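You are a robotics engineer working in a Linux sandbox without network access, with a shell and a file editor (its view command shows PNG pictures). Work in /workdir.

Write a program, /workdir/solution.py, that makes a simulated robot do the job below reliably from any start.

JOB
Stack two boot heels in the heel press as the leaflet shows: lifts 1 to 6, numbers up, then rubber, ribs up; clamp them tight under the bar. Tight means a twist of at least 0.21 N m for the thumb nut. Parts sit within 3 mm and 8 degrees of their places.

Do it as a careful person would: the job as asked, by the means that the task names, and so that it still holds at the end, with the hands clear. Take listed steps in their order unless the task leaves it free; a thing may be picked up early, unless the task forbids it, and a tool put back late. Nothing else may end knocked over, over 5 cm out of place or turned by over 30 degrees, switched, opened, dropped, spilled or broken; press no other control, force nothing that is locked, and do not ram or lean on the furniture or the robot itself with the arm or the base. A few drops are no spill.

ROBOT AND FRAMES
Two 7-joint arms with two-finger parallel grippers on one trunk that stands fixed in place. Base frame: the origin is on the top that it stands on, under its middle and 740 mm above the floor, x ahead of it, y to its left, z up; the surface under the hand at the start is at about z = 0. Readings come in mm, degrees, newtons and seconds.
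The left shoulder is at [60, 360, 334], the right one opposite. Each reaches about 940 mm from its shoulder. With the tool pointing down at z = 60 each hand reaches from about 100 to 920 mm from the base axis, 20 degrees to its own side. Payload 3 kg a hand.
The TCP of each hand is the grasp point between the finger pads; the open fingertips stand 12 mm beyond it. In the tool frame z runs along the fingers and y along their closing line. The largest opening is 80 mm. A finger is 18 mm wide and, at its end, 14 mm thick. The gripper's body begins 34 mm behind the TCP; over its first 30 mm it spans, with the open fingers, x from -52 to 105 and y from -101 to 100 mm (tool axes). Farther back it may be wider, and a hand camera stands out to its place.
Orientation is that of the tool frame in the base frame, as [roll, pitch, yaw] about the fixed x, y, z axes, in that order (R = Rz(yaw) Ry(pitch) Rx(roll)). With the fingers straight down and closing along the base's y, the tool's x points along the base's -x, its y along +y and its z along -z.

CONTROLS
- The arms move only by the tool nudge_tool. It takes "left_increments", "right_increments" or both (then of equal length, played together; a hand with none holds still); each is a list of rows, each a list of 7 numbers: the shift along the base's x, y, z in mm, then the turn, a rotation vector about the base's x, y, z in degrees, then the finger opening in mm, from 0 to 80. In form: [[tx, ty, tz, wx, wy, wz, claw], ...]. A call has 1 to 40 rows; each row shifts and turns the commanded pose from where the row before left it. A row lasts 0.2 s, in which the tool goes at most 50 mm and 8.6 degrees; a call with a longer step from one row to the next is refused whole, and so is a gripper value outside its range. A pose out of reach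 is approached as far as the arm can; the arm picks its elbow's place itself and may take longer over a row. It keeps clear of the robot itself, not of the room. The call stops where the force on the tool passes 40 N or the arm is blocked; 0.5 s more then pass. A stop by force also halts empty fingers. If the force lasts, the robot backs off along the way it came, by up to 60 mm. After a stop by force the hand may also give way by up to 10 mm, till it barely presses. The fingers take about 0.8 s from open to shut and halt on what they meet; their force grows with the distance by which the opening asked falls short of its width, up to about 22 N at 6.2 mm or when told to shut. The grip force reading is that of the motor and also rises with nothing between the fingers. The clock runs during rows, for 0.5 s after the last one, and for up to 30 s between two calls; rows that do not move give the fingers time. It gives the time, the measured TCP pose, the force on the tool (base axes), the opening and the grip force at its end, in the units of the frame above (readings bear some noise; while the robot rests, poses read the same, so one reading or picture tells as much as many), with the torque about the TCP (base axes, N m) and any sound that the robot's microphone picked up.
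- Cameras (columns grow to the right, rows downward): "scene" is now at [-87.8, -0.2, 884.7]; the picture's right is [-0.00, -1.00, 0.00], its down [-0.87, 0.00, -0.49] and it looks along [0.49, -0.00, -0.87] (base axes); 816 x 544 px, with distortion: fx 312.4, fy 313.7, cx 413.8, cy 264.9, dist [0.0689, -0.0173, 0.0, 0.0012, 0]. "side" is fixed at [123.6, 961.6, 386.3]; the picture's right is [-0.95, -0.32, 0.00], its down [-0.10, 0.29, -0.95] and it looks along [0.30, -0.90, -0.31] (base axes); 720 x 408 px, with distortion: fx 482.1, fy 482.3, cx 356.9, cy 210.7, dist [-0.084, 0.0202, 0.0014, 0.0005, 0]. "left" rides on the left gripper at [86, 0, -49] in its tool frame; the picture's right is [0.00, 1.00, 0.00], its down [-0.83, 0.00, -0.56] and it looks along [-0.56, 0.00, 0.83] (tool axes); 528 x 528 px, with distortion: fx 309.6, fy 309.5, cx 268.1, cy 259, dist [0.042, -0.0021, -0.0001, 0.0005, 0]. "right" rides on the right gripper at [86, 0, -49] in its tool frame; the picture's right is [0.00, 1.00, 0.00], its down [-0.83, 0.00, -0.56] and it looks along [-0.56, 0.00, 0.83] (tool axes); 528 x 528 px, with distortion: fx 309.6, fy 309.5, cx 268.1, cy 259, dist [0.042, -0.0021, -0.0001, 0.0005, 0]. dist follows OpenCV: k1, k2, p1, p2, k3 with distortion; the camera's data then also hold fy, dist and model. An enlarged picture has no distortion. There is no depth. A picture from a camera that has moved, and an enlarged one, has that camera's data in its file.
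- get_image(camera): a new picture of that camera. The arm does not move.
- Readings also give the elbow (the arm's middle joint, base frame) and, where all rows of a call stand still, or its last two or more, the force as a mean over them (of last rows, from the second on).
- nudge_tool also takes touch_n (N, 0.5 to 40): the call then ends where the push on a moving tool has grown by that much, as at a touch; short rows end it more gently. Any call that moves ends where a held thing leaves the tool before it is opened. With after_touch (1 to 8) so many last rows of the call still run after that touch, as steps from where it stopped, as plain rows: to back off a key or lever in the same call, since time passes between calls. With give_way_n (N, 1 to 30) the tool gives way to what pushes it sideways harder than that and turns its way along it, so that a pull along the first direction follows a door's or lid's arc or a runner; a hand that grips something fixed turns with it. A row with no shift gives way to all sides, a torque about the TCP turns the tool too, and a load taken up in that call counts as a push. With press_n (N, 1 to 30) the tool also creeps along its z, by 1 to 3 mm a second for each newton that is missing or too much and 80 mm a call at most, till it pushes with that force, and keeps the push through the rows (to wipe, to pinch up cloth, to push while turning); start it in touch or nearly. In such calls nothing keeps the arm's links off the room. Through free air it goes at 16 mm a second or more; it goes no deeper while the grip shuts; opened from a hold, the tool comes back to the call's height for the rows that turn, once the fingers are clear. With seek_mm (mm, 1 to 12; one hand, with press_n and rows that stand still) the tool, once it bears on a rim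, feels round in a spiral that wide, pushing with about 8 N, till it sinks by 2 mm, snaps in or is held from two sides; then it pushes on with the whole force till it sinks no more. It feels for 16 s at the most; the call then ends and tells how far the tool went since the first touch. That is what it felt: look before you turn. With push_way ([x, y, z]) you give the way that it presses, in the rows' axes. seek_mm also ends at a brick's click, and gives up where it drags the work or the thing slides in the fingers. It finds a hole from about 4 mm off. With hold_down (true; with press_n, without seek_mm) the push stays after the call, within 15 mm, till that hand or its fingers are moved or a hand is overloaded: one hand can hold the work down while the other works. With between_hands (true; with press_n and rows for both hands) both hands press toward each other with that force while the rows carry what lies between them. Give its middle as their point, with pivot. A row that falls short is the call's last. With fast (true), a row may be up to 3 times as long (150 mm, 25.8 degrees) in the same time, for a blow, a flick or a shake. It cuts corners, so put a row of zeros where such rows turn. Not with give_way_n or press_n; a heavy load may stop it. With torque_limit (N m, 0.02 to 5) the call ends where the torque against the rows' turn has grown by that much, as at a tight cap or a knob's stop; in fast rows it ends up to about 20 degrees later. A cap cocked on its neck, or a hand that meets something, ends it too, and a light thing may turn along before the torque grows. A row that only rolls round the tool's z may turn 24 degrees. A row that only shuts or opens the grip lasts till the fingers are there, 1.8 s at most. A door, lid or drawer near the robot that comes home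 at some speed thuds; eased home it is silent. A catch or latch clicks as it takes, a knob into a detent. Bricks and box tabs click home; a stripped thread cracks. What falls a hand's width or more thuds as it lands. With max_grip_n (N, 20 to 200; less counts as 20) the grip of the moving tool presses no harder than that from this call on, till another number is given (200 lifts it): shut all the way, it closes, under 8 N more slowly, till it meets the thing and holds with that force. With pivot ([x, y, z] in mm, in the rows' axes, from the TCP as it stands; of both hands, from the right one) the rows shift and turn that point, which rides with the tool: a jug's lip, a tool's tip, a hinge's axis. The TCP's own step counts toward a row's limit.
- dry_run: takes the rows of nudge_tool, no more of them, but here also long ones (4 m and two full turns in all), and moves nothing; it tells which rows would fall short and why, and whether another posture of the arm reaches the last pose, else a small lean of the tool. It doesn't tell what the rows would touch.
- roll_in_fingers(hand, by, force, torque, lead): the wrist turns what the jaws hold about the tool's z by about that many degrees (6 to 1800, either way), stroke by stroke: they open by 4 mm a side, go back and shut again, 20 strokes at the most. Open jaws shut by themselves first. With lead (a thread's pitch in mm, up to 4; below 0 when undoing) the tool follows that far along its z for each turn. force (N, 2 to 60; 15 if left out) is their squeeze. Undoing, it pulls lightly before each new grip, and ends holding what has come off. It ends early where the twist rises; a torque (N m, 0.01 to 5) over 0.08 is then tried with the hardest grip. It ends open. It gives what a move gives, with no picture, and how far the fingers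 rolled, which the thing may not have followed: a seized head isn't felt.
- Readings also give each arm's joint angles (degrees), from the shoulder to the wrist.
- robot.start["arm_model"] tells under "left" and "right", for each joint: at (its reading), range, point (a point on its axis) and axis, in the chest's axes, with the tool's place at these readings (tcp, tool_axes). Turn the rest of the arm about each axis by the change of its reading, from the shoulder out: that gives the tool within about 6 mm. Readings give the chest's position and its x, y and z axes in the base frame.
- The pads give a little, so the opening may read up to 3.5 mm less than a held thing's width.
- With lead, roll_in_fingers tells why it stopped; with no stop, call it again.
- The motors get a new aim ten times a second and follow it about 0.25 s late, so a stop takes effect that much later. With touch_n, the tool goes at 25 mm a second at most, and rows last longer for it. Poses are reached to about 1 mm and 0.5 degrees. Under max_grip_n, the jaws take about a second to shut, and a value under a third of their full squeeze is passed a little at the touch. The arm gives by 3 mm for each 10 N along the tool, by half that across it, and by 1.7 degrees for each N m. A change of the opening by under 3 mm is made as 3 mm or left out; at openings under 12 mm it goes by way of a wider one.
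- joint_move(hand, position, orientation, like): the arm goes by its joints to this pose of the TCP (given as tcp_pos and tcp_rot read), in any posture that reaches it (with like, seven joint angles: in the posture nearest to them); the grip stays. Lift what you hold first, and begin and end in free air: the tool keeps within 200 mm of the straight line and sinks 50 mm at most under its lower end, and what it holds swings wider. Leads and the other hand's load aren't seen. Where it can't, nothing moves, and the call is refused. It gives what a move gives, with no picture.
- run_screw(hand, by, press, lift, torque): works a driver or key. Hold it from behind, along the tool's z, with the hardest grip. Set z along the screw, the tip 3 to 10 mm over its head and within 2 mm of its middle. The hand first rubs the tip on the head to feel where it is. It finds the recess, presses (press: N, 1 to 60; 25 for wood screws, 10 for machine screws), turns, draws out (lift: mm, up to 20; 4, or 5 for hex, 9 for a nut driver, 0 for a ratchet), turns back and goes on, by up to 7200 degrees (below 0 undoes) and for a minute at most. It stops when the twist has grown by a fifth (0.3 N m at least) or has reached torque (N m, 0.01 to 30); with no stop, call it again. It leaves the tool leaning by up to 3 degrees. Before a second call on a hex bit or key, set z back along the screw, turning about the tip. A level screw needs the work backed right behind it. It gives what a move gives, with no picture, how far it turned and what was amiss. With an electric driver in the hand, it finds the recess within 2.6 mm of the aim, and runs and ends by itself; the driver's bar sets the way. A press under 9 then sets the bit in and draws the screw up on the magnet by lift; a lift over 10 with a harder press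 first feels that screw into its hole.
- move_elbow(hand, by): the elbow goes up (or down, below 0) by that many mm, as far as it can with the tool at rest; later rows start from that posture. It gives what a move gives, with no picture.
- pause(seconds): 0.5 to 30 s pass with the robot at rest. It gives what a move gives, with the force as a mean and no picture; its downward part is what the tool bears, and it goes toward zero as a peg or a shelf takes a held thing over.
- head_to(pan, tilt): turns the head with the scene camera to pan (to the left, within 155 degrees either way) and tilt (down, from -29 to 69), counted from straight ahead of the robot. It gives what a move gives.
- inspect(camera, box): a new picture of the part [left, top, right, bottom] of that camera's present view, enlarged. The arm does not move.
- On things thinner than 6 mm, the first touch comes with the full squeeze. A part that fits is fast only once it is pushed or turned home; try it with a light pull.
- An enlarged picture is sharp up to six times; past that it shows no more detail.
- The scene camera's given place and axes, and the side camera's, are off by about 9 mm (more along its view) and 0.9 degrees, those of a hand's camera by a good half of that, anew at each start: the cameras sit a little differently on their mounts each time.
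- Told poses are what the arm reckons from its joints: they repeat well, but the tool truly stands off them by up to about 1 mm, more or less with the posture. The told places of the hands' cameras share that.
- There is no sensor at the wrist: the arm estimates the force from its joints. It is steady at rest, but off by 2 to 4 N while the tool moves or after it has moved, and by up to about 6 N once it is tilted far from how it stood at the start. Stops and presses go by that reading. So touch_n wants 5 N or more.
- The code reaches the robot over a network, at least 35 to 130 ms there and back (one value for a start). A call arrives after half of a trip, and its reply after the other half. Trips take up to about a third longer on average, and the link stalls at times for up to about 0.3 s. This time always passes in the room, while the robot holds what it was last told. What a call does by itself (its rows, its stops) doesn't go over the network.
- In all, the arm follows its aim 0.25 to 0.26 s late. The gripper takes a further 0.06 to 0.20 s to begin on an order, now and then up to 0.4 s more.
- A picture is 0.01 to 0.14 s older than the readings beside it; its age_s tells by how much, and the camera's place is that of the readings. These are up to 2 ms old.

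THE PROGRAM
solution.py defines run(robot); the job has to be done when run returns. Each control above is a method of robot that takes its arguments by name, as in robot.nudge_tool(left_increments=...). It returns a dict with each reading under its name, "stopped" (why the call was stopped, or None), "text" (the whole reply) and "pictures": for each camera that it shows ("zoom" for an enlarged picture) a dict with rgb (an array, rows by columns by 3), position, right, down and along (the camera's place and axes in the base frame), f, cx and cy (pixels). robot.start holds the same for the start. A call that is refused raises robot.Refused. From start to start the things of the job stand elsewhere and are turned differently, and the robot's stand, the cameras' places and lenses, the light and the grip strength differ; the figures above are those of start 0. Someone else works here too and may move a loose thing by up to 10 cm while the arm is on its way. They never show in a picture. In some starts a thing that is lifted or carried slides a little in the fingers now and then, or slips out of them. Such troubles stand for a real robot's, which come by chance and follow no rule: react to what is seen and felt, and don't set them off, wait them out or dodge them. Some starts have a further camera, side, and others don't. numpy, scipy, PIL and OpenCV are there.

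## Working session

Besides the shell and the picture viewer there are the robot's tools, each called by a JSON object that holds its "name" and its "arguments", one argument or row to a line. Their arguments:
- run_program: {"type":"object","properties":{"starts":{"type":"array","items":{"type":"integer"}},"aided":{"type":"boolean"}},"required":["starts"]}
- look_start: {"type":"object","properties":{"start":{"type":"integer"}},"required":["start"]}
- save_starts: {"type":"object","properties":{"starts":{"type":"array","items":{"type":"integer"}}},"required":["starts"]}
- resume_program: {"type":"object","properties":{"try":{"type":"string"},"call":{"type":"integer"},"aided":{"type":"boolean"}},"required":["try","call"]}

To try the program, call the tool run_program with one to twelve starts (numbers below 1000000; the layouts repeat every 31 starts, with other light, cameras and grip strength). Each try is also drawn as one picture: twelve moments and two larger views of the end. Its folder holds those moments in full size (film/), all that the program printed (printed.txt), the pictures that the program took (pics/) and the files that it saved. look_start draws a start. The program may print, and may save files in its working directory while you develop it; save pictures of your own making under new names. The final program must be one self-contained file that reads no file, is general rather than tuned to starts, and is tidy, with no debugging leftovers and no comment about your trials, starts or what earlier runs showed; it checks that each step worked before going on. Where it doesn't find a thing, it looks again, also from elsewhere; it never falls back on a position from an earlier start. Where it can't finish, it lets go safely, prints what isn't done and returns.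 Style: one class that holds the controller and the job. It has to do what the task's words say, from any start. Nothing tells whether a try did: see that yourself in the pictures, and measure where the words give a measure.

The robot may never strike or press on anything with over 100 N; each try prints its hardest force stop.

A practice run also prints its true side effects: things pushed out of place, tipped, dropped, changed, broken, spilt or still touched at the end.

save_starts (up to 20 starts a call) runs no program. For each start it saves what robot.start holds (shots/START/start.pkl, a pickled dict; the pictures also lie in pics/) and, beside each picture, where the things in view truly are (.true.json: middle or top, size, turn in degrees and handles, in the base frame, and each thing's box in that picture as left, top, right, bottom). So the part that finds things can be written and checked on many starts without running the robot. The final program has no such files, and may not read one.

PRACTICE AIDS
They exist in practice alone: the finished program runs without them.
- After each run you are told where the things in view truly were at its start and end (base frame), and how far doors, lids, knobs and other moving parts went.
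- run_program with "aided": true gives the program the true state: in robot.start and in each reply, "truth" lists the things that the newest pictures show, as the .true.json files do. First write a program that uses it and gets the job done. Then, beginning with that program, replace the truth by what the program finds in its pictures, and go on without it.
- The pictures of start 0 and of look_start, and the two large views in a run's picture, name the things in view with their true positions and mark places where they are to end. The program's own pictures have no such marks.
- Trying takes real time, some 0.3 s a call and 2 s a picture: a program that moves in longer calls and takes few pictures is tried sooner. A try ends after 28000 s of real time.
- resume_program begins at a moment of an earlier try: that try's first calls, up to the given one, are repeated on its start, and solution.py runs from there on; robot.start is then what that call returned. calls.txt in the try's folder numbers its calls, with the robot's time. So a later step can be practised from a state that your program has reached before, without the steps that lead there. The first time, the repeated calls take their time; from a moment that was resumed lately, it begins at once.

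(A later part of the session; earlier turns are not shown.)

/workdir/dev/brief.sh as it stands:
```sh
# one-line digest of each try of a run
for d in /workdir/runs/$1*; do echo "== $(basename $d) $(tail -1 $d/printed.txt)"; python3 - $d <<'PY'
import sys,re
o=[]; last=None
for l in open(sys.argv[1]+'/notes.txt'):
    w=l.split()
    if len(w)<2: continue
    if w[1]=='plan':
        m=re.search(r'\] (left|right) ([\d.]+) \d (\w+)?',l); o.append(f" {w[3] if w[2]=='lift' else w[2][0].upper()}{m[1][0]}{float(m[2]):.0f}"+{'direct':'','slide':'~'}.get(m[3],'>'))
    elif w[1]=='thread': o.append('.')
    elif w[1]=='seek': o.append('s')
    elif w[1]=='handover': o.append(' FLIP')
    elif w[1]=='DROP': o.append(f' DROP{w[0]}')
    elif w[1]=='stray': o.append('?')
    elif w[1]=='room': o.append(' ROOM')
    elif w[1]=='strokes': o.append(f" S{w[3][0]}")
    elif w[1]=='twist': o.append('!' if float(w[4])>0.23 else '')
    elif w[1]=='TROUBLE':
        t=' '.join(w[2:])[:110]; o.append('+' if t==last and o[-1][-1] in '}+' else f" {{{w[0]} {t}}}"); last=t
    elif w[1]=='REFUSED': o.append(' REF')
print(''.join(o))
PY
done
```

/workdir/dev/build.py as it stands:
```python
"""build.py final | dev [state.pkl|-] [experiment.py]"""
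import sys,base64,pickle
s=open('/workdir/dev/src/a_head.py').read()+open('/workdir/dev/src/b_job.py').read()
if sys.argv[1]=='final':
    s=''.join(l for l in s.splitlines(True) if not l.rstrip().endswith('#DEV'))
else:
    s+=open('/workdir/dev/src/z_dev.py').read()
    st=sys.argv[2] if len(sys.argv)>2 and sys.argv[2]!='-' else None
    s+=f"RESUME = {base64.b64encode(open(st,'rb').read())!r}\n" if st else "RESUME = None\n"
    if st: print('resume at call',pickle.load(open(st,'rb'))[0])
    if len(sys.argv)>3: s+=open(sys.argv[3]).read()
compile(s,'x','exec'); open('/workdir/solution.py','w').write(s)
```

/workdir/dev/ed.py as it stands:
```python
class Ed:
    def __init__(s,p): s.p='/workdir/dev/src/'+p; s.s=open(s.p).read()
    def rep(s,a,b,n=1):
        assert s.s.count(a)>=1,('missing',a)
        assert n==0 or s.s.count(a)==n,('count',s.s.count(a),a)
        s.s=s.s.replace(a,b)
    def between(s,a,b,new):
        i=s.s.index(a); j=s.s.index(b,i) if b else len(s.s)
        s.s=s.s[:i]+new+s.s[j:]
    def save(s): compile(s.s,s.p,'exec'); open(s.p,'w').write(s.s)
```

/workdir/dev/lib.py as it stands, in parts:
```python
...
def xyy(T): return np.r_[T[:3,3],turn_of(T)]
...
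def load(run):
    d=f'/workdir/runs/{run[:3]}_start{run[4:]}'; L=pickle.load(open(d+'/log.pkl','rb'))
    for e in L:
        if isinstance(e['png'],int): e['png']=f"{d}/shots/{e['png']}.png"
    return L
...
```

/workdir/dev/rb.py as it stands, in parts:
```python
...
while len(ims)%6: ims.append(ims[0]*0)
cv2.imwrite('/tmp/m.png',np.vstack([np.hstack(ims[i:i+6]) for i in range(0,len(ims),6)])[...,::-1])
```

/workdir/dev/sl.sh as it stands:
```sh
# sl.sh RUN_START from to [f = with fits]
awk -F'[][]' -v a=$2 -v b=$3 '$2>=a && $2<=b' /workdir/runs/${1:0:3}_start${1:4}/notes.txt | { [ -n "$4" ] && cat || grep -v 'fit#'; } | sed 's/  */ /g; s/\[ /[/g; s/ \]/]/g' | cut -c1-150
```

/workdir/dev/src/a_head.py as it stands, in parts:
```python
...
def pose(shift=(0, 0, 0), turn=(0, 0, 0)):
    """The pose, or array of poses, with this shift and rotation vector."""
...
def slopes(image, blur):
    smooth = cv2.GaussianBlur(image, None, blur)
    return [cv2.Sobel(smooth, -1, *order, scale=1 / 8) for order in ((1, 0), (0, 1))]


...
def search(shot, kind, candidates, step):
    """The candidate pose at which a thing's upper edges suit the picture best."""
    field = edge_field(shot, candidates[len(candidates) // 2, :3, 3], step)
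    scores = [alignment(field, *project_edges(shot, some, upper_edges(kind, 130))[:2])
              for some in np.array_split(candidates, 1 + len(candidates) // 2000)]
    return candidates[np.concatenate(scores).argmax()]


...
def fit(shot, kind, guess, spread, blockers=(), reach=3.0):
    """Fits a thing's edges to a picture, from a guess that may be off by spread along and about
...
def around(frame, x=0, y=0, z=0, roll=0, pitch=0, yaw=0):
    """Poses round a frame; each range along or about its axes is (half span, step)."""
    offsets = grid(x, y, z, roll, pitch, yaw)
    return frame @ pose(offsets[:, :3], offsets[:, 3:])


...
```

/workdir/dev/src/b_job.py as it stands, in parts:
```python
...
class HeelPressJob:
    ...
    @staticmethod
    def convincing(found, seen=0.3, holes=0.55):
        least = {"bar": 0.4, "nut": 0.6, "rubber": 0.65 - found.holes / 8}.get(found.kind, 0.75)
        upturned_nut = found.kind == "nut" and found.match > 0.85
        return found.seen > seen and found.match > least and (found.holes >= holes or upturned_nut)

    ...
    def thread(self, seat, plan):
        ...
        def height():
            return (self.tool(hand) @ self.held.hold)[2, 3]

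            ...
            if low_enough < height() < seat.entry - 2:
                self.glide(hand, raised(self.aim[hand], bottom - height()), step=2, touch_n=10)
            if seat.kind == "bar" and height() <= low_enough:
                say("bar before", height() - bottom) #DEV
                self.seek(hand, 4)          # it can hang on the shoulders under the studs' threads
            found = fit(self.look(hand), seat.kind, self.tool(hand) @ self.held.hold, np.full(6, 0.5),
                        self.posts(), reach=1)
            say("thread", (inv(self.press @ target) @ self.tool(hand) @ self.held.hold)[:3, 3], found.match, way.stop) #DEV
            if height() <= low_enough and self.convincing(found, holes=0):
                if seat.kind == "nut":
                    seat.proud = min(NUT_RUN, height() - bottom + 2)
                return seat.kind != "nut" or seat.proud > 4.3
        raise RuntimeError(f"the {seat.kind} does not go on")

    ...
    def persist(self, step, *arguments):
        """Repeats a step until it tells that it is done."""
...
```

```bash
cd /workdir/dev; python3 - <<'EOF'
import glob,re
rows=[]
for f in sorted(glob.glob('/workdir/runs/0[56]*/notes.txt')):
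    L=open(f).read().split('\n')
    for i,l in enumerate(L):
        if ' thread ' in l:
            m=re.search(r'fit#(\d+) (lift \d|rubber|bar|nut).*seen ([\d.]+) match ([\d.]+) holes ([\d.]+)',L[i-1])
            z=re.search(r'thread \[(.*)\] [\d.]+ ([\d.]+)',l)
            if m and float(m[4])<0.8: rows.append((m[2][:4],float(m[4]),m[2],f.split('/')[3],m[1],m[3],m[5],' '.join(z[1].split()),z[2]))
for r in sorted(rows): print(*r[1:])
EOF
cat > e27.py <<'EOF'
def EXPERIMENT(job):
    job.persist(job.prepare)
    for n in range(1, 7): job.persist(job.build, n)
EOF
python3 build.py dev - e27.py
```

```text
0.28 lift 3 060_start148 71 0.98 0.04 -0.45 0.63 29.74 0.00
0.44 lift 2 060_start148 44 1.00 1.00 -0.67 0.22 38.2 0.00
0.6 lift 6 060_start148 111 0.99 1.00 -0.16 0.75 11.11 0.00
0.7 lift 1 060_start127 22 0.53 0.00 0.08 0.24 5.38 6.00
0.74 lift 1 060_start145 28 0.86 0.00 0.22 0.2 9.76 9.00
0.75 lift 1 060_start145 24 0.86 0.00 0.2 -0.16 9.45 9.00
0.75 lift 1 060_start145 26 0.86 0.00 -0.06 0.36 9.58 9.00
0.77 lift 1 060_start127 24 0.53 0.00 0.18 0.26 4.45 6.00
0.77 lift 1 060_start145 30 0.86 0.00 0.08 -0.08 9.42 9.00
0.52 nut 056_start111 33 1.00 0.69 -0.21 0.69 7.16 0.00
0.67 nut 054_start111 28 1.00 1.00 2.01 0.36 7.43 0.00
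0.67 nut 055_start100 27 0.95 1.00 -0.8 0.16 8.73 0.00
0.7 nut 059_start111 27 1.00 0.77 -0.65 0.15 15.26 0.00
0.75 nut 055_start111 32 1.00 0.85 -0.72 -0.35 14.81 0.00
0.79 nut 053_start111 31 1.00 1.00 0.27 0.07 7.65 0.00
0.79 nut 057_start111 33 1.00 1.00 0.27 0.19 7.32 0.00
0.79 nut 060_start122 108 0.93 1.00 0.61 0.47 7.26 0.00
0.79 rubber 060_start134 113 0.99 0.00 0.06 0.49 -0.09 0.00
```

{"name": "run_program", "arguments": {
  "starts": [201]
}}

```text
start 201: the program ran to its end; ended at 494 s after 267 calls; force stops 0; side effects: none; picture: runs/062_start201/film.png
truly, at the start (base frame, mm): heel press middle [223.0, 104.0, 44.0], turned -97.0 degrees; heel lift middle [170.0, 295.0, 4.0], turned -88.0 degrees; heel lift middle [361.0, -249.0, 4.0], turned -109.0 degrees; heel lift middle [166.0, -100.0, 4.0], turned -65.0 degrees; heel lift middle [353.0, 271.0, 4.0], turned -99.0 degrees; heel lift middle [251.0, -205.0, 4.0], turned -64.0 degrees; heel lift middle [422.0, 418.0, 4.0], turned -88.0 degrees; heel lift middle [272.0, -86.0, 4.0], turned -72.0 degrees; heel lift middle [249.0, 285.0, 4.0], turned -94.0 degrees; heel lift middle [428.0, -13.0, 4.0], turned -85.0 degrees; heel lift middle [303.0, 410.0, 4.0], turned -87.0 degrees; heel lift middle [464.0, 292.0, 4.0], turned -108.0 degrees; heel lift middle [485.0, -90.0, 4.0], turned -79.0 degrees; rubber top piece middle [446.0, 213.0, 3.0], turned -93.0 degrees; rubber top piece middle [359.0, -71.0, 3.0], turned -90.0 degrees; clamp bar middle [352.0, 102.0, 6.0], turned -89.0 degrees
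truly, at the end (base frame, mm): heel press middle [223.0, 104.0, 44.0], turned -97.0 degrees; heel lift middle [234.0, 145.0, 18.0], turned -97.0 degrees; heel lift middle [223.0, 62.0, 18.0], turned -97.0 degrees; heel lift middle [222.0, 62.0, 25.0], turned -97.0 degrees; heel lift middle [232.0, 145.0, 25.0], turned -97.0 degrees; heel lift middle [220.0, 62.0, 32.0], turned -97.0 degrees; heel lift middle [230.0, 146.0, 32.0], turned -97.0 degrees; heel lift middle [272.0, -86.0, 4.0], turned -72.0 degrees; heel lift middle [249.0, 285.0, 4.0], turned -94.0 degrees; heel lift middle [428.0, -13.0, 4.0], turned -85.0 degrees; heel lift middle [303.0, 410.0, 4.0], turned -87.0 degrees; heel lift middle [464.0, 292.0, 4.0], turned -108.0 degrees; heel lift middle [485.0, -90.0, 4.0], turned -79.0 degrees; rubber top piece middle [446.0, 213.0, 3.0], turned -93.0 degrees; rubber top piece middle [359.0, -72.0, 3.0], turned -91.0 degrees; clamp bar middle [352.0, 102.0, 6.0], turned -89.0 degrees
Trying again: the lift 1 slipped out of the fingers.
Trying again: the fingers did not close on the lift 1.
placed 6
calls 267 pictures 81 real 335 cpu 101 MB 465
```

```bash
cd /workdir/dev; bash brief.sh 062; grep -B1 " thread " /workdir/runs/062_start201/notes.txt | grep -v '^--' | sed 's/  */ /g' | cut -c1-150; grep -n "TROUBLE" /workdir/runs/062_start201/notes.txt; cat lib.py | head -60
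```

```text
== 062_start201 calls 267 pictures 81 real 335 cpu 101 MB 465
 1r4 {[52] the lift 1 slipped out of the fingers}? 1l4> {[105] the fingers did not close on the lift 1} 1l8~ 1l2. 1r9~ 1l7. 2l4. 2r2. 3r2. 3l3.
[152] fit#52 lift 1 at [222.6 62. 14.5] d [-0.1 -0.2 0. 0.1 0. 0.1] seen 0.94 match 0.93 holes 0.00
[152] thread [0.26 0.22 0.49] 0.93 0.00
[186] fit#59 lift 1 at [234.1 144.8 14.7] d [-0.2 0.2 -0.1 -0. 0. 0.1] seen 0.87 match 0.92 holes 0.00
[186] thread [0.23 0.27 0.72] 0.92 0.00
[205] fit#64 lift 2 at [221.3 62. 39.2] d [ 0.3 -0.2 -0. 0. -0. 0. ] seen 0.98 match 0.93 holes 0.00
[205] thread [-0.34 0.01 18.25] 0.93 18.00
[226] fit#69 lift 2 at [232. 144.2 21.6] d [ 0. -0.9 0.7 1. 0. -0.1] seen 0.98 match 0.95 holes 0.00
[226] thread [ 0.13 0.43 -0.08] 0.95 0.00
[244] fit#74 lift 3 at [221.3 61.2 29.2] d [-0.3 -0. 0.2 0.2 0.1 -0.1] seen 1.00 match 0.96 holes 0.00
[244] thread [0.1 0.56 0.94] 0.96 0.00
[264] fit#79 lift 3 at [230.1 145.8 28.9] d [0.1 0.3 0.3 0.1 0.1 0. ] seen 0.98 match 0.90 holes 0.00
[264] thread [-0.47 -0.18 0.59] 0.90 0.00
143:[52] TROUBLE the lift 1 slipped out of the fingers
405:[105] TROUBLE the fingers did not close on the lift 1
import sys,pickle,time,json,glob
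exec(compile(open('/workdir/dev/src/a_head.py').read()+open('/workdir/dev/src/b_job.py').read(),'/workdir/dev/main.py','exec'))
from mont import mont
np.set_printoptions(precision=2,suppress=True,linewidth=170)
def tool_of(st,h):
    T=np.eye(4); T[:3,:3]=Rotation.from_euler('xyz',st[h+'_tcp_rot'],degrees=True).as_matrix(); T[:3,3]=st[h+'_tcp_pos']; return T
def mkshot(e,mount=np.eye(4)):
    p=e['pic']; st=e['state']; eye=np.eye(4); eye[:3]=np.c_[p['right'],p['down'],p['along'],p['position']]
    U,_,V=np.linalg.svd(eye[:3,:3]); eye[:3,:3]=U@V
    eye=eye@mount; S=[]
    for h in HANDS:
        g=gripper_spheres(st[h+'_gripper_width'])
        if h==e['cam']: g=g[len(HAND_SPHERES):]; S.append(np.c_[carry(tool_of(st,h),g[:,1:4]),g[:,4]])
        else: g=np.r_[ARM_SPHERES,g]; S.append(np.c_[arm_spheres(h,np.array(st[h+'_joint angles']),g),g[:,4]])
    im=p['rgb'].astype(np.float32)
    return Record(eye=eye,focal=p['f'],centre=np.array([p['cx'],p['cy']]),image=im,slopes=slopes(im,1.0),spheres=np.concatenate(S))
def xyy(T): return np.r_[T[:3,3],turn_of(T)]
def draw(shot,items,k=2,blockers=(),gain=1.5):
    im=cv2.resize(np.clip(shot.image*gain,0,255).astype(np.uint8),None,fx=k,fy=k,interpolation=cv2.INTER_CUBIC)
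    for kind,T in items:
        l,s=edges(kind,carry(inv(T),shot.eye[None,:3,3])); P=carry(T,l[:,0]); v=visible(shot,P,blockers); uv=project(shot,P)[0]
        for q,so,vi in zip(uv,s,v):
            if abs(q).max()<3000: cv2.circle(im,tuple(np.round(((q+.5)*k-.5)*16).astype(int)),16,[(255,0,0),(255,255,0),(0,255,255),(255,0,255)][so] if vi else (0,0,255),-1,cv2.LINE_AA,4)
    return im

def truth(s):
    out=[]
    for f in sorted(glob.glob(f'/workdir/shots/{s}/pics/*.true.json')):
      for t in json.load(open(f))['things']:
        n=t['name']; k={'heel press':'press','rubber top piece':'rubber','clamp bar':'bar','thumb nut':'nut'}.get(n)
        if n=='heel lift': k=HEEL[round((62-t['size'][1])/3)]
        T=pose((*t['centre'][:2],0),(0,0,t['yaw']))
        if k and not any(k==a and norm(T-b)<5 for a,b in out): out.append((k,T))
    return out
class Fake:
    class Refused(Exception): pass
    def __init__(s,n): s.start=pickle.load(open(f'/workdir/shots/{n}/start.pkl','rb'))
def say(*a): pass
def logshot(e):
    im=(cv2.imread(e['png']) if isinstance(e['png'],str) else cv2.imdecode(e['png'],1)).astype(np.float32)
    return Record(eye=e['eye'],focal=e['focal'],centre=e['centre'],image=im,slopes=slopes(im,1.0),spheres=e['spheres'])
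def load(run):
    d=f'/workdir/runs/{run[:3]}_start{run[4:]}'; L=pickle.load(open(d+'/log.pkl','rb'))
    for e in L:
        if isinstance(e['png'],int): e['png']=f"{d}/shots/{e['png']}.png"
    return L
def ASIDE(a): return 0
```

```bash
cd /workdir/dev; bash sl.sh 062_201 44 53 f | tail -22; echo ...; bash sl.sh 062_201 96 108 f | tail -34; cat > /tmp/t1.py <<'EOF'
import sys; sys.path.insert(0,'/workdir/dev')
from lib import *
d='/workdir/runs/061_start201/pics/'
press=pose((223,104,0),(0,0,-97))
for k in (74,80,86,92):
    p=json.load(open(d+f'{k:03d}_zoom.json')); eye=np.eye(4); eye[:3]=np.c_[p['right'],p['down'],p['along'],p['position']]
    U,_,V=np.linalg.svd(eye[:3,:3]); eye[:3,:3]=U@V
    im=cv2.imread(d+f'{k:03d}_zoom.png')[...,::-1].astype(np.float32)
    s=Record(eye=eye,focal=p['f'],centre=np.array([p['cx'],p['cy']]),image=im,slopes=slopes(im,1.0),spheres=np.zeros((1,4)))
    g=search(s,'lift 1',around(press@pose((42,5,19)),(12,1.5),(12,1.5),(9,1.5),yaw=(4,2)),1.5)
    f=fit(s,'lift 1',g,(2,2,2,2,2,2)); f=fit(s,'lift 1',f.frame,np.full(6,.5),reach=1)
    print(k,xyy(inv(press)@f.frame),f.seen,f.match,f.holes)
EOF
python3 /tmp/t1.py
```

```text
[44] joint r t87 [492.1 -339.4 356.5] q [-7 -23 11 139 -4 61 -9] [1. 0. -0. -0. -0. 0. 0.] F [0.6 -1. -0.6] w 80.00 
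[45] joint r t89 [376.6 -210.3 132.7] q [39 -3 -10 155 -20 45 -26] [-5. 0. 5. 0. 0. -0. -0.] F [0.8 0. 2.3] w 80.00 
[46] nudge r t91 [368.3 -235.4 61.2] q [37 9 -12 157 -25 31 -22] F [0.8 0.9 0.5] w 69.00 
[47] fit#18 lift 1 at [361. -249.5 0.2] d [-0.6 -0.1 0.2 -0. -0. 0.2] seen 1.00 match 1.00 holes 1.00
[47] face lift 1 22.247812
[48] nudge r t92 [363.8 -242.2 36.2] q [40 14 -15 157 -26 26 -22] F [0.8 1.2 1.2] w 69.00 
[49] nudge r t95 [361.4 -249.4 16.1] q [40 18 -16 157 -27 22 -21] F [-0.7 0.2 2.] w 69.00 
[50] nudge r t96 [361.4 -249.3 16.2] q [40 18 -16 157 -27 22 -21] F [-0.7 0.2 2.1] w 60.60 
[51] nudge r t99 [361.3 -249.3 135.] q [39 -8 -15 160 -24 44 -27] F [1.4 -0.1 -0.8] w 60.60 
[52] joint r t100 [285. -3.3 139.1] q [54 8 6 139 -10 53 -14] [-13. -5. 3. 6. -4. -2. -6.] F [-21.1 21.5 2.3] w 0.00 stopped (right hand): the held th
[52] TROUBLE the lift 1 slipped out of the fingers
[53] nudge r t102 [293.1 -11.2 139.3] q [54 8 5 139 -11 54 -14] F [0.4 0.7 1.1] w 6.10 
...
[96] fit#36 lift 5 at [249.3 -208.8 0.] d [2.7 0.1 0. -0. 0. -0.2] seen 1.00 match 0.50 holes 0.00
[96] fit#36 lift 1 at [351.9 -109. 0.] d [0.7 0. 0. -0. 0. -2.3] seen 1.00 match 0.62 holes 0.50
[96] fit#36 lift 3 at [346.7 -115.5 -0.] d [-1. 0.5 -0. 0. -0. -1.7] seen 1.00 match 0.50 holes 0.08
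[96] fit#36 lift 5 at [359.4 -116.5 0.] d [0.2 -0.6 0. 0. 0. -0.4] seen 1.00 match 0.34 holes 0.23
[96] fit#36 lift 2 at [275.6 -85.9 0.] d [-0.5 -0.3 0. -0. 0. -0.1] seen 1.00 match 0.50 holes 0.88
[96] fit#36 lift 4 at [272.7 -86.6 -0.] d [0.5 0.6 -0. 0. 0. -0.4] seen 1.00 match 0.95 holes 1.00
[96] fit#36 lift 6 at [270.8 -90.1 0.] d [1.8 0.2 0. -0. 0. -0.8] seen 1.00 match 0.52 holes 0.00
[96] stray lift 1 1.15@[351. -110. 6.] 1.15@[351. -109. 5.] 1.12@[351. -110. 7.] 1.13@[351. -110. 6.]
[96] fit#35 lift 1 at [351.3 -109.5 5.3] d [-0. 0. 0. -0. 0. -0.] seen 0.00 match 0.00 holes 0.00
[96] fit#36 lift 1 at [351.5 -109.4 4.8] d [-0.1 0.2 -0.5 1.2 0.2 -1.3] seen 1.00 match 0.93 holes 1.00
[96] fit#24 lift 1 at [351.5 -109.8 5.5] d [0.3 0.3 0.2 1.4 -0.1 -1.7] seen 1.00 match 0.97 holes 1.00
[96] fit#35 lift 1 at [351.3 -109.7 5.5] d [0. -0. -0. 0. 0. 0.] seen 0.00 match 0.00 holes 0.00
[96] fit#36 lift 1 at [351.5 -109.5 5.] d [-0.2 0.1 -0.5 0.4 1.2 -1.] seen 1.00 match 0.93 holes 1.00
[96] fit#24 lift 1 at [351.5 -109.9 5.6] d [0.1 0.2 0.1 0.4 0.8 -1.5] seen 1.00 match 0.97 holes 1.00
[96] fit#35 lift 1 at [351.5 -109.5 5.7] d [0. -0. 0. -0. 0. -0.] seen 0.00 match 0.00 holes 0.00
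[96] fit#36 lift 1 at [351.5 -109.3 4.8] d [-0.1 0. -0.9 0.3 -1.8 -1.3] seen 1.00 match 0.92 holes 1.00
[96] fit#24 lift 1 at [351.5 -109.8 5.7] d [0.2 0.1 0. 0.2 -1.9 -1.6] seen 1.00 match 0.97 holes 1.00
[96] fit#35 lift 1 at [350.6 -110. 7.] d [0. -0. 0. -0. 0. -0.] seen 0.00 match 0.00 holes 0.00
[96] fit#36 lift 1 at [351.3 -110.1 6.1] d [-0.1 0.7 -0.9 -0.2 2. -0.4] seen 1.00 match 0.92 holes 1.00
[96] fit#24 lift 1 at [350.8 -109.7 6.9] d [-0.3 0.1 -0.1 -0.4 2.2 -1.] seen 1.00 match 0.97 holes 1.00
[96] plan lift 1 1 [351.28 -109.46] left 4.35 0 carry [401. -207.] [-11. 11. 59.] [-0. -10.]
[97] joint r t196 [424.6 -474.5 257.4] q [-30 -13 12 142 4 68 -13] [-1. 0. 1. -0. 0. 0. 0.] F [-1.7 0.9 -0.8] w 80.00 
[98] joint r t198 [297.6 -778.4 340.2] q [-77 -12 17 130 -1 62 -20] [3. 0. -3. 0. -1. 0. 0.] F [0.8 0.7 1.1] w 80.00 
[99] joint l t200 [468.9 497.5 221.8] q [-27 -1 10 135 -4 64 -9] [-7. 0. 7. -0. -0. 0. 0.] F [0.6 2. -0.6] w 80.00 
[100] joint l t203 [342. -108. 132.3] q [54 26 4 112 3 62 11] [-1. -0. 2. 0. -1. -0. 0.] F [0.7 1.4 0.5] w 80.00 
[101] nudge l t205 [342.3 -107.7 60.9] q [54 34 4 111 2 54 11] F [0.8 0.3 0.8] w 76.00 
[102] nudge l t206 [342.3 -107.5 35.6] q [54 37 4 111 2 52 11] F [0.4 -0.5 0.6] w 76.00 
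[103] nudge l t209 [342.6 -107.9 20.3] q [54 39 4 110 2 51 11] F [0.2 0.6 2.8] w 76.00 stopped in row 10 (left hand): the force on the tool changed by
[104] nudge l t210 [342.1 -107.5 20.3] q [54 39 4 110 2 51 11] F [0.7 0. 1.5] w 76.00 
[105] nudge l t211 [342.4 -108. 21.5] q [54 39 4 110 2 51 11] F [-0.1 1. 2.8] w 0.00 
[105] TROUBLE the fingers did not close on the lift 1
[106] nudge l t212 [342.6 -108.2 21.5] q [54 39 4 110 2 51 11] F [0.2 0.8 4.] w 6.10 
[107] nudge l t215 [341.7 -107.7 134.3] q [53 26 5 112 2 62 12] F [0.8 -0.5 -0.8] w 6.10 
[108] joint l t217 [246.4 38.1 148.] q [50 5 7 141 6 64 8] [-0. -0. 0. 0. 0. -0. -0.] F [1.8 -0.2 0.6] w 6.10 
0
74 [43.7   7.19 19.67  1.47  3.05 -1.28] 1.0 0.8207547169811321 0.19230769230769232
80 [43.82  7.04 20.67  2.18  3.2  -1.62] 1.0 0.8490566037735849 0.19230769230769232
86 [42.27  6.99 20.51  0.56 -0.73 -0.37] 1.0 0.6981132075471698 0.7307692307692307
92 [45.02  6.74 20.39  2.41  5.4  -2.16] 1.0 0.7547169811320755 0.23076923076923078
```

```bash
cd /workdir/dev; python3 - <<'EOF'
import glob,re,collections,pickle,numpy as np
D=collections.defaultdict(list)
for f in sorted(glob.glob('/workdir/runs/06[02]*/log.pkl')):
    run=f.split('/')[3][9:]
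    for i,e in enumerate(pickle.load(open(f,'rb'))):
        best={}
        for t in e['fits']:
            sp=np.round(np.array(t['spread'],float),2).tolist()
            k=t['kind'] if t['kind'] in('lift 1','rubber','bar','nut','press') else 'lift'
            if k=='press': continue
            if sp[:3]==[3,3,0.7]: w='loose'
            elif sp[:3]==[1,1,0.3] or sp==[1,1,2,2,2,0]: w='confirm'
            elif sp==[0.5]*6: w='thread'
            elif sp[0] in(1,1.5) and sp[2] in(0.5,0.33): w='held'
            else: continue
            D[w,k].append((round(t['match'],2),f"{run}#{i}"))
for k in sorted(D):
    v=sorted(D[k]); print(k,len(v),' '.join(f"{a}({b})" for a,b in v[:6]))
EOF
```

```text
('confirm', 'bar') 12 0.94(127#107) 0.95(120#105) 0.95(129#97) 0.95(134#121) 0.96(143#117) 0.96(154#124)
('confirm', 'lift') 128 0.71(201#80) 0.73(121#32) 0.74(121#47) 0.79(127#40) 0.79(129#49) 0.79(141#79)
('confirm', 'lift 1') 27 0.9(127#25) 0.93(136#36) 0.93(145#31) 0.96(121#22) 0.96(121#27) 0.97(120#28)
('confirm', 'nut') 24 0.8(127#117) 0.82(120#115) 0.82(141#136) 0.85(148#161) 0.87(134#126) 0.9(134#131)
('confirm', 'rubber') 25 0.91(120#93) 0.92(134#114) 0.93(121#93) 0.93(141#111) 0.93(143#104) 0.95(121#88)
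('held', 'bar') 29 0.59(127#102) 0.74(145#108) 0.85(154#118) 0.88(127#103) 0.89(154#119) 0.91(127#105)
('held', 'lift') 252 0.32(148#72) 0.46(148#45) 0.67(148#118) 0.7(201#72) 0.76(143#59) 0.78(154#80)
('held', 'lift 1') 56 0.49(201#57) 0.77(127#28) 0.78(134#31) 0.89(121#19) 0.89(122#19) 0.89(148#38)
('held', 'nut') 51 0.52(136#236) 0.79(141#128) 0.82(120#107) 0.84(122#107) 0.85(121#106) 0.85(148#153)
('held', 'rubber') 51 0.59(141#108) 0.66(134#111) 0.67(120#97) 0.67(143#101) 0.68(122#86) 0.68(141#115)
('loose', 'bar') 17 0.9(145#107) 0.94(143#113) 0.96(148#147) 0.97(136#228) 0.97(141#122) 0.98(120#101)
('loose', 'lift') 167 0.07(134#55) 0.12(136#162) 0.81(120#44) 0.82(143#44) 0.86(148#99) 0.88(201#76)
('loose', 'lift 1') 36 0.92(120#24) 0.92(148#34) 0.92(148#36) 0.93(143#24) 0.96(129#23) 0.98(120#19)
('loose', 'nut') 25 0.87(120#111) 0.92(141#132) 0.95(134#127) 0.95(136#252) 0.97(121#104) 0.97(122#105)
('loose', 'rubber') 33 0.87(143#105) 0.92(120#94) 0.92(127#92) 0.97(120#96) 0.97(122#85) 0.97(129#87)
('thread', 'bar') 15 0.93(127#104) 0.95(121#97) 0.96(127#106) 0.98(120#104) 0.98(122#96) 0.98(122#98)
('thread', 'lift') 128 0.28(148#71) 0.44(148#44) 0.6(148#111) 0.81(136#180) 0.86(120#75) 0.87(122#56)
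('thread', 'lift 1') 30 0.7(127#22) 0.74(145#28) 0.75(145#24) 0.75(145#26) 0.77(127#24) 0.77(145#30)
('thread', 'nut') 26 0.79(122#108) 0.8(127#111) 0.8(129#108) 0.82(122#103) 0.84(120#114) 0.85(121#102)
('thread', 'rubber') 25 0.79(134#113) 0.8(121#87) 0.82(143#110) 0.84(154#113) 0.88(121#92) 0.88(129#85)
```

```bash
cd /workdir/dev; cat > /tmp/edit2.py <<'EOF'
import sys; sys.path.insert(0,'/workdir/dev')
from ed import Ed
e=Ed('b_job.py')
e.rep("""    def convincing(found, seen=0.3, holes=0.55):
        least = {"bar": 0.4, "nut": 0.6, "rubber": 0.65 - found.holes / 8}.get(found.kind, 0.75)
""","""    def convincing(found, seen=0.3, holes=0.55, shaded=False):
        \"\"\"Whether a fit shows its thing. Edges are faint on some things, and in the hand's shade.\"\"\"
        faint = {"bar": 0.4, "nut": 0.6, "rubber": 0.65 - found.holes / 8}
        least = faint.get(found.kind, 0.6 if shaded else 0.75)
""")
e.rep("""            if height() <= low_enough and self.convincing(found, holes=0):
""","""            if height() <= low_enough and self.convincing(found, holes=0, shaded=True):
""")
e.save()
EOF
python3 /tmp/edit2.py; grep -h REFUSED /workdir/runs/060_*/notes.txt | sed 's/  */ /g' | cut -c1-260 | head -40; grep -c REFUSED /workdir/runs/060_*/notes.txt; grep -n -i "refus" /workdir/runs/061_start2{00,10}/calls.txt | head -20
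```

```text
[465] REFUSED joint_move [64. 58. 15. 63. 19. 62. 81.] it found no way there; nothing moved
[467] REFUSED joint_move [64. 58. 15. 63. 19. 62. 81.] it found no way there; nothing moved
[469] REFUSED joint_move [66. 58. 9. 60. 23. 69. 70.] it found no way there; nothing moved
[471] REFUSED joint_move [66. 58. 9. 60. 23. 69. 70.] it found no way there; nothing moved
[575] REFUSED joint_move [ 54. 10. 0. 135. 40. -0. 16.] it found no way there; nothing moved
[464] REFUSED joint_move [ 66. 28. 8. 125. -0. -3. -188.] it found no way there; nothing moved
[466] REFUSED joint_move [ 66. 28. 8. 125. -0. -3. -188.] it found no way there; nothing moved
[505] REFUSED joint_move [55. 56. 27. 68. -9. 59. 95.] it found no way there; nothing moved
[52] REFUSED joint_move [ 67. 48. 14. 74. 22. 46. 106.] it found no way there; nothing moved
[54] REFUSED joint_move [ 67. 48. 14. 74. 22. 46. 106.] it found no way there; nothing moved
[56] REFUSED joint_move [ 67. 48. 14. 74. 22. 46. 106.] it found no way there; nothing moved
[58] REFUSED joint_move [ 67. 48. 14. 74. 22. 46. 106.] it found no way there; nothing moved
[60] REFUSED joint_move [ 67. 48. 14. 74. 22. 46. 106.] it found no way there; nothing moved
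[63] REFUSED joint_move [ 13. -70. -66. 170. -42. 95. 46.] it found no way there; nothing moved
[65] REFUSED joint_move [ 13. -70. -66. 170. -42. 95. 46.] it found no way there; nothing moved
[67] REFUSED joint_move [ 13. -70. -66. 170. -42. 95. 46.] it found no way there; nothing moved
[69] REFUSED joint_move [ 13. -70. -66. 170. -42. 95. 46.] it found no way there; nothing moved
[71] REFUSED joint_move [ 13. -70. -66. 170. -42. 95. 46.] it found no way there; nothing moved
[502] REFUSED joint_move [ 56. 60. 29. 61. -11. 65. 86.] it found no way there; nothing moved
[504] REFUSED joint_move [ 56. 60. 29. 61. -11. 65. 86.] it found no way there; nothing moved
[166] REFUSED joint_move [-110. 76. 89. 166. -54. 99. 56.] it found no way there; nothing moved
[168] REFUSED joint_move [-110. 76. 89. 166. -54. 99. 56.] it found no way there; nothing moved
[170] REFUSED joint_move [-110. 76. 89. 166. -54. 99. 56.] it found no way there; nothing moved
[172] REFUSED joint_move [-110. 76. 89. 166. -54. 99. 56.] it found no way there; nothing moved
[174] REFUSED joint_move [-110. 76. 89. 166. -54. 99. 56.] it found no way there; nothing moved
[624] REFUSED joint_move [54. 56. 29. 74. 8. 50. 93.] it found no way there; nothing moved
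[509] REFUSED joint_move [63. 46. -1. 66. 9. 69. 5.] it found no way there; nothing moved
/workdir/runs/060_start120/notes.txt:2
/workdir/runs/060_start121/notes.txt:0
/workdir/runs/060_start122/notes.txt:0
/workdir/runs/060_start127/notes.txt:2
/workdir/runs/060_start129/notes.txt:0
/workdir/runs/060_start134/notes.txt:0
/workdir/runs/060_start136/notes.txt:1
/workdir/runs/060_start141/notes.txt:0
/workdir/runs/060_start143/notes.txt:3
/workdir/runs/060_start145/notes.txt:12
/workdir/runs/060_start148/notes.txt:6
/workdir/runs/060_start154/notes.txt:1
```

```bash
cd /workdir/dev; cat > faces.py <<'EOF'
"""faces.py RUN start:x,y ... -> the picture after each placement, one block of rows per try"""
import sys,glob,json,cv2,numpy as np
run=sys.argv[1]; rows=[]; S=150
for a in sys.argv[2:]:
    s,xy=a.split(':'); P=np.array([*map(float,xy.split(',')),40]); ims=[]
    for f in sorted(glob.glob(f'/workdir/runs/{run}_start{s}/pics/*_zoom.json'),key=lambda f:int(f.split('/')[-1][:-10])):
        p=json.load(open(f)); e=np.array(p['position']); R=np.array([p['right'],p['down'],p['along']])
        if e[2]>300: continue
        q=R@(P-e)
        if q[2]<60: continue
        u=q[:2]/q[2]*p['f']+(p['cx'],p['cy'])
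        if abs(u-264).max()>130 or np.linalg.norm(q)>235: continue
        ims.append((int(f.split('/')[-1][:-10]),u,p['f']/q[2],f))
    print(s,len(ims),[i[0] for i in ims])
    T=[]
    for k,u,sc,f in ims[:int(40)]:
        im=cv2.imread(f[:-5]+'.png'); M=np.array([[1,0,0],[0,1,0]],float)*S/(150*sc); M[:,2]=S/2-M[0,0]*u
        t=cv2.warpAffine(im,M,(S,S),flags=cv2.INTER_AREA); t=np.clip(t*(95/max(20,np.percentile(t,60))),0,255).astype(np.uint8)
        cv2.putText(t,f'{s}/{k}',(2,12),0,0.4,(0,255,255),1); T.append(t)
    T+=[np.zeros((S,S,3),np.uint8)]*(-len(T)%10)
    rows+=[np.hstack(T[i:i+10]) for i in range(0,len(T),10)]
cv2.imwrite('/tmp/m.png',np.vstack(rows))
EOF
python3 faces.py 061 200:219,89 201:223,104
```

```text
200 72 [18, 22, 25, 33, 37, 41, 68, 84, 99, 101, 108, 123, 125, 132, 146, 148, 155, 201, 204, 217, 220, 223, 237, 246, 256, 259, 262, 264, 270, 296, 298, 302, 305, 315, 317, 321, 324, 335, 337, 344, 354, 356, 359, 363, 387, 389, 392, 395, 426, 430, 443, 445, 449, 452, 456, 459, 498, 510, 512, 514, 517, 520, 533, 535, 539, 542, 571, 573, 576, 579, 654, 931]
201 58 [17, 21, 25, 33, 37, 41, 68, 129, 131, 138, 169, 171, 179, 209, 211, 217, 232, 234, 240, 274, 276, 282, 293, 295, 301, 313, 315, 321, 335, 337, 343, 354, 356, 362, 375, 389, 413, 415, 418, 421, 432, 440, 450, 452, 456, 459, 469, 471, 474, 477, 489, 491, 495, 498, 517, 818, 879, 935]
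```

View /tmp/m.png

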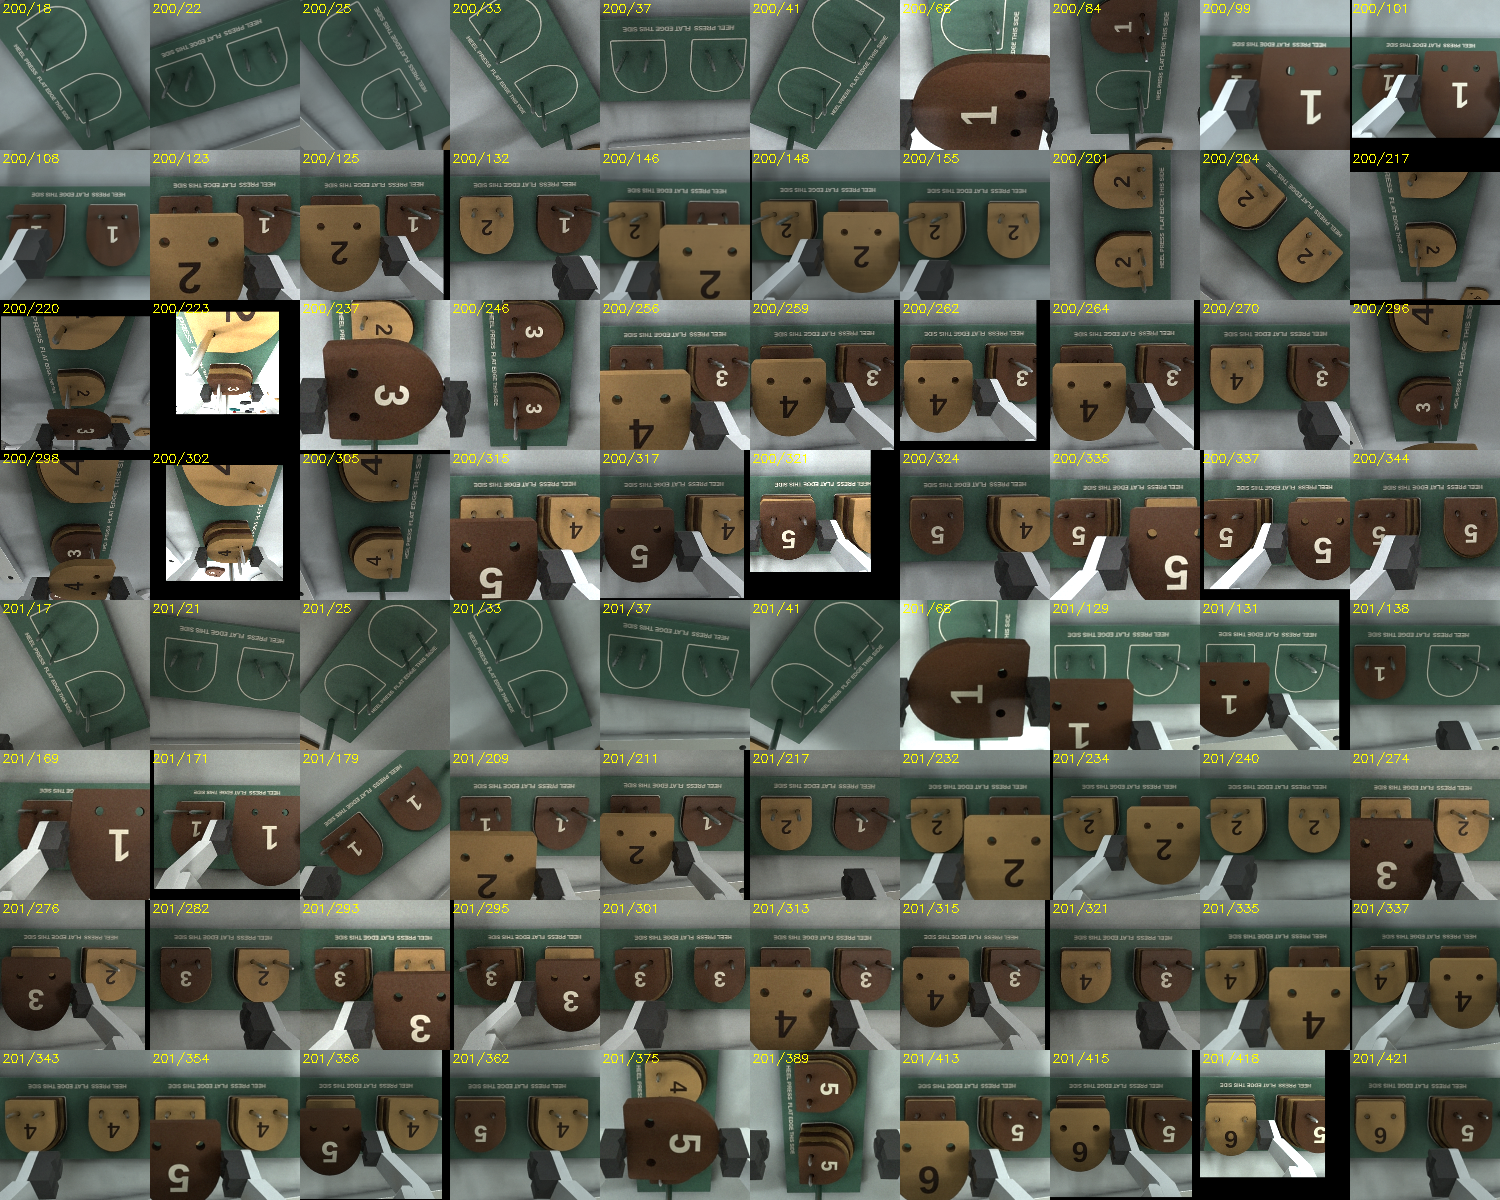

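```bash
cd /workdir/dev; cat > faces.py <<'EOF'
"""faces.py RUN start:x,y ... -> the picture after each placement, one row per try"""
import sys,glob,json,cv2,os,numpy as np
run=sys.argv[1]; rows=[]; S=112; N=17
for a in sys.argv[2:]:
    s,xy=a.split(':'); C=np.array([*map(float,xy.split(','))]); T=[]
    F={int(f.split('/')[-1][:-10]):f for f in glob.glob(f'/workdir/runs/{run}_start{s}/pics/*_zoom.json')}
    for k in sorted(F):
        if k-3 not in F or k-1 in F or k-2 in F or not any(k-j in F for j in range(6,10)): continue
        p,b=json.load(open(F[k])),json.load(open(F[k-3])); e=np.array(p['position']); R=np.array([p['right'],p['down'],p['along']])
        if e[2]>300 or e[2]-b['position'][2]<25: continue
        Rb=np.array([b['right'],b['down'],b['along']]); tcp=np.array(b['position'])+Rb.T@(0,-44,88.8)*1.0
        tcp=np.array(b['position'])+Rb.T@np.array([0,0.83*86-0.56*49,0.56*86+0.83*49])
        if np.linalg.norm(tcp[:2]-C)>135 or abs(tcp[0]-C[0])>60: continue
        q=R@(tcp-(0,0,10)-e); u=q[:2]/q[2]*p['f']+(p['cx'],p['cy']); sc=p['f']/q[2]
        im=cv2.imread(F[k][:-5]+'.png'); M=np.array([[1,0,0],[0,1,0]],float)*S/(95*sc); M[:,2]=S/2-M[0,0]*u
        t=cv2.warpAffine(im,M,(S,S),flags=cv2.INTER_AREA); t=(255*np.clip(t/max(20,np.percentile(t,97)),0,1)**0.7).astype(np.uint8)
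        cv2.putText(t,f'{s}/{k}',(2,10),0,0.35,(255,0,0),1); T.append(t)
    print(s,len(T),end='; ')
    T+=[np.zeros((S,S,3),np.uint8)]*(-len(T)%N)
    rows+=[np.hstack(T[i:i+N]) for i in range(0,len(T),N)]
cv2.imwrite('/tmp/m.png',np.vstack(rows))
EOF
python3 faces.py 061 200:219,89 201:223,104 202:255,98 203:225,300 204:223,90 205:238,290 206:246,298 207:256,288 208:245,199 209:227,115 210:219,298 211:243,116
```

```text
200 15; 201 15; 202 15; 203 14; 204 15; 205 17; 206 16; 207 17; 208 15; 209 14; 210 17; 211 13; 
```

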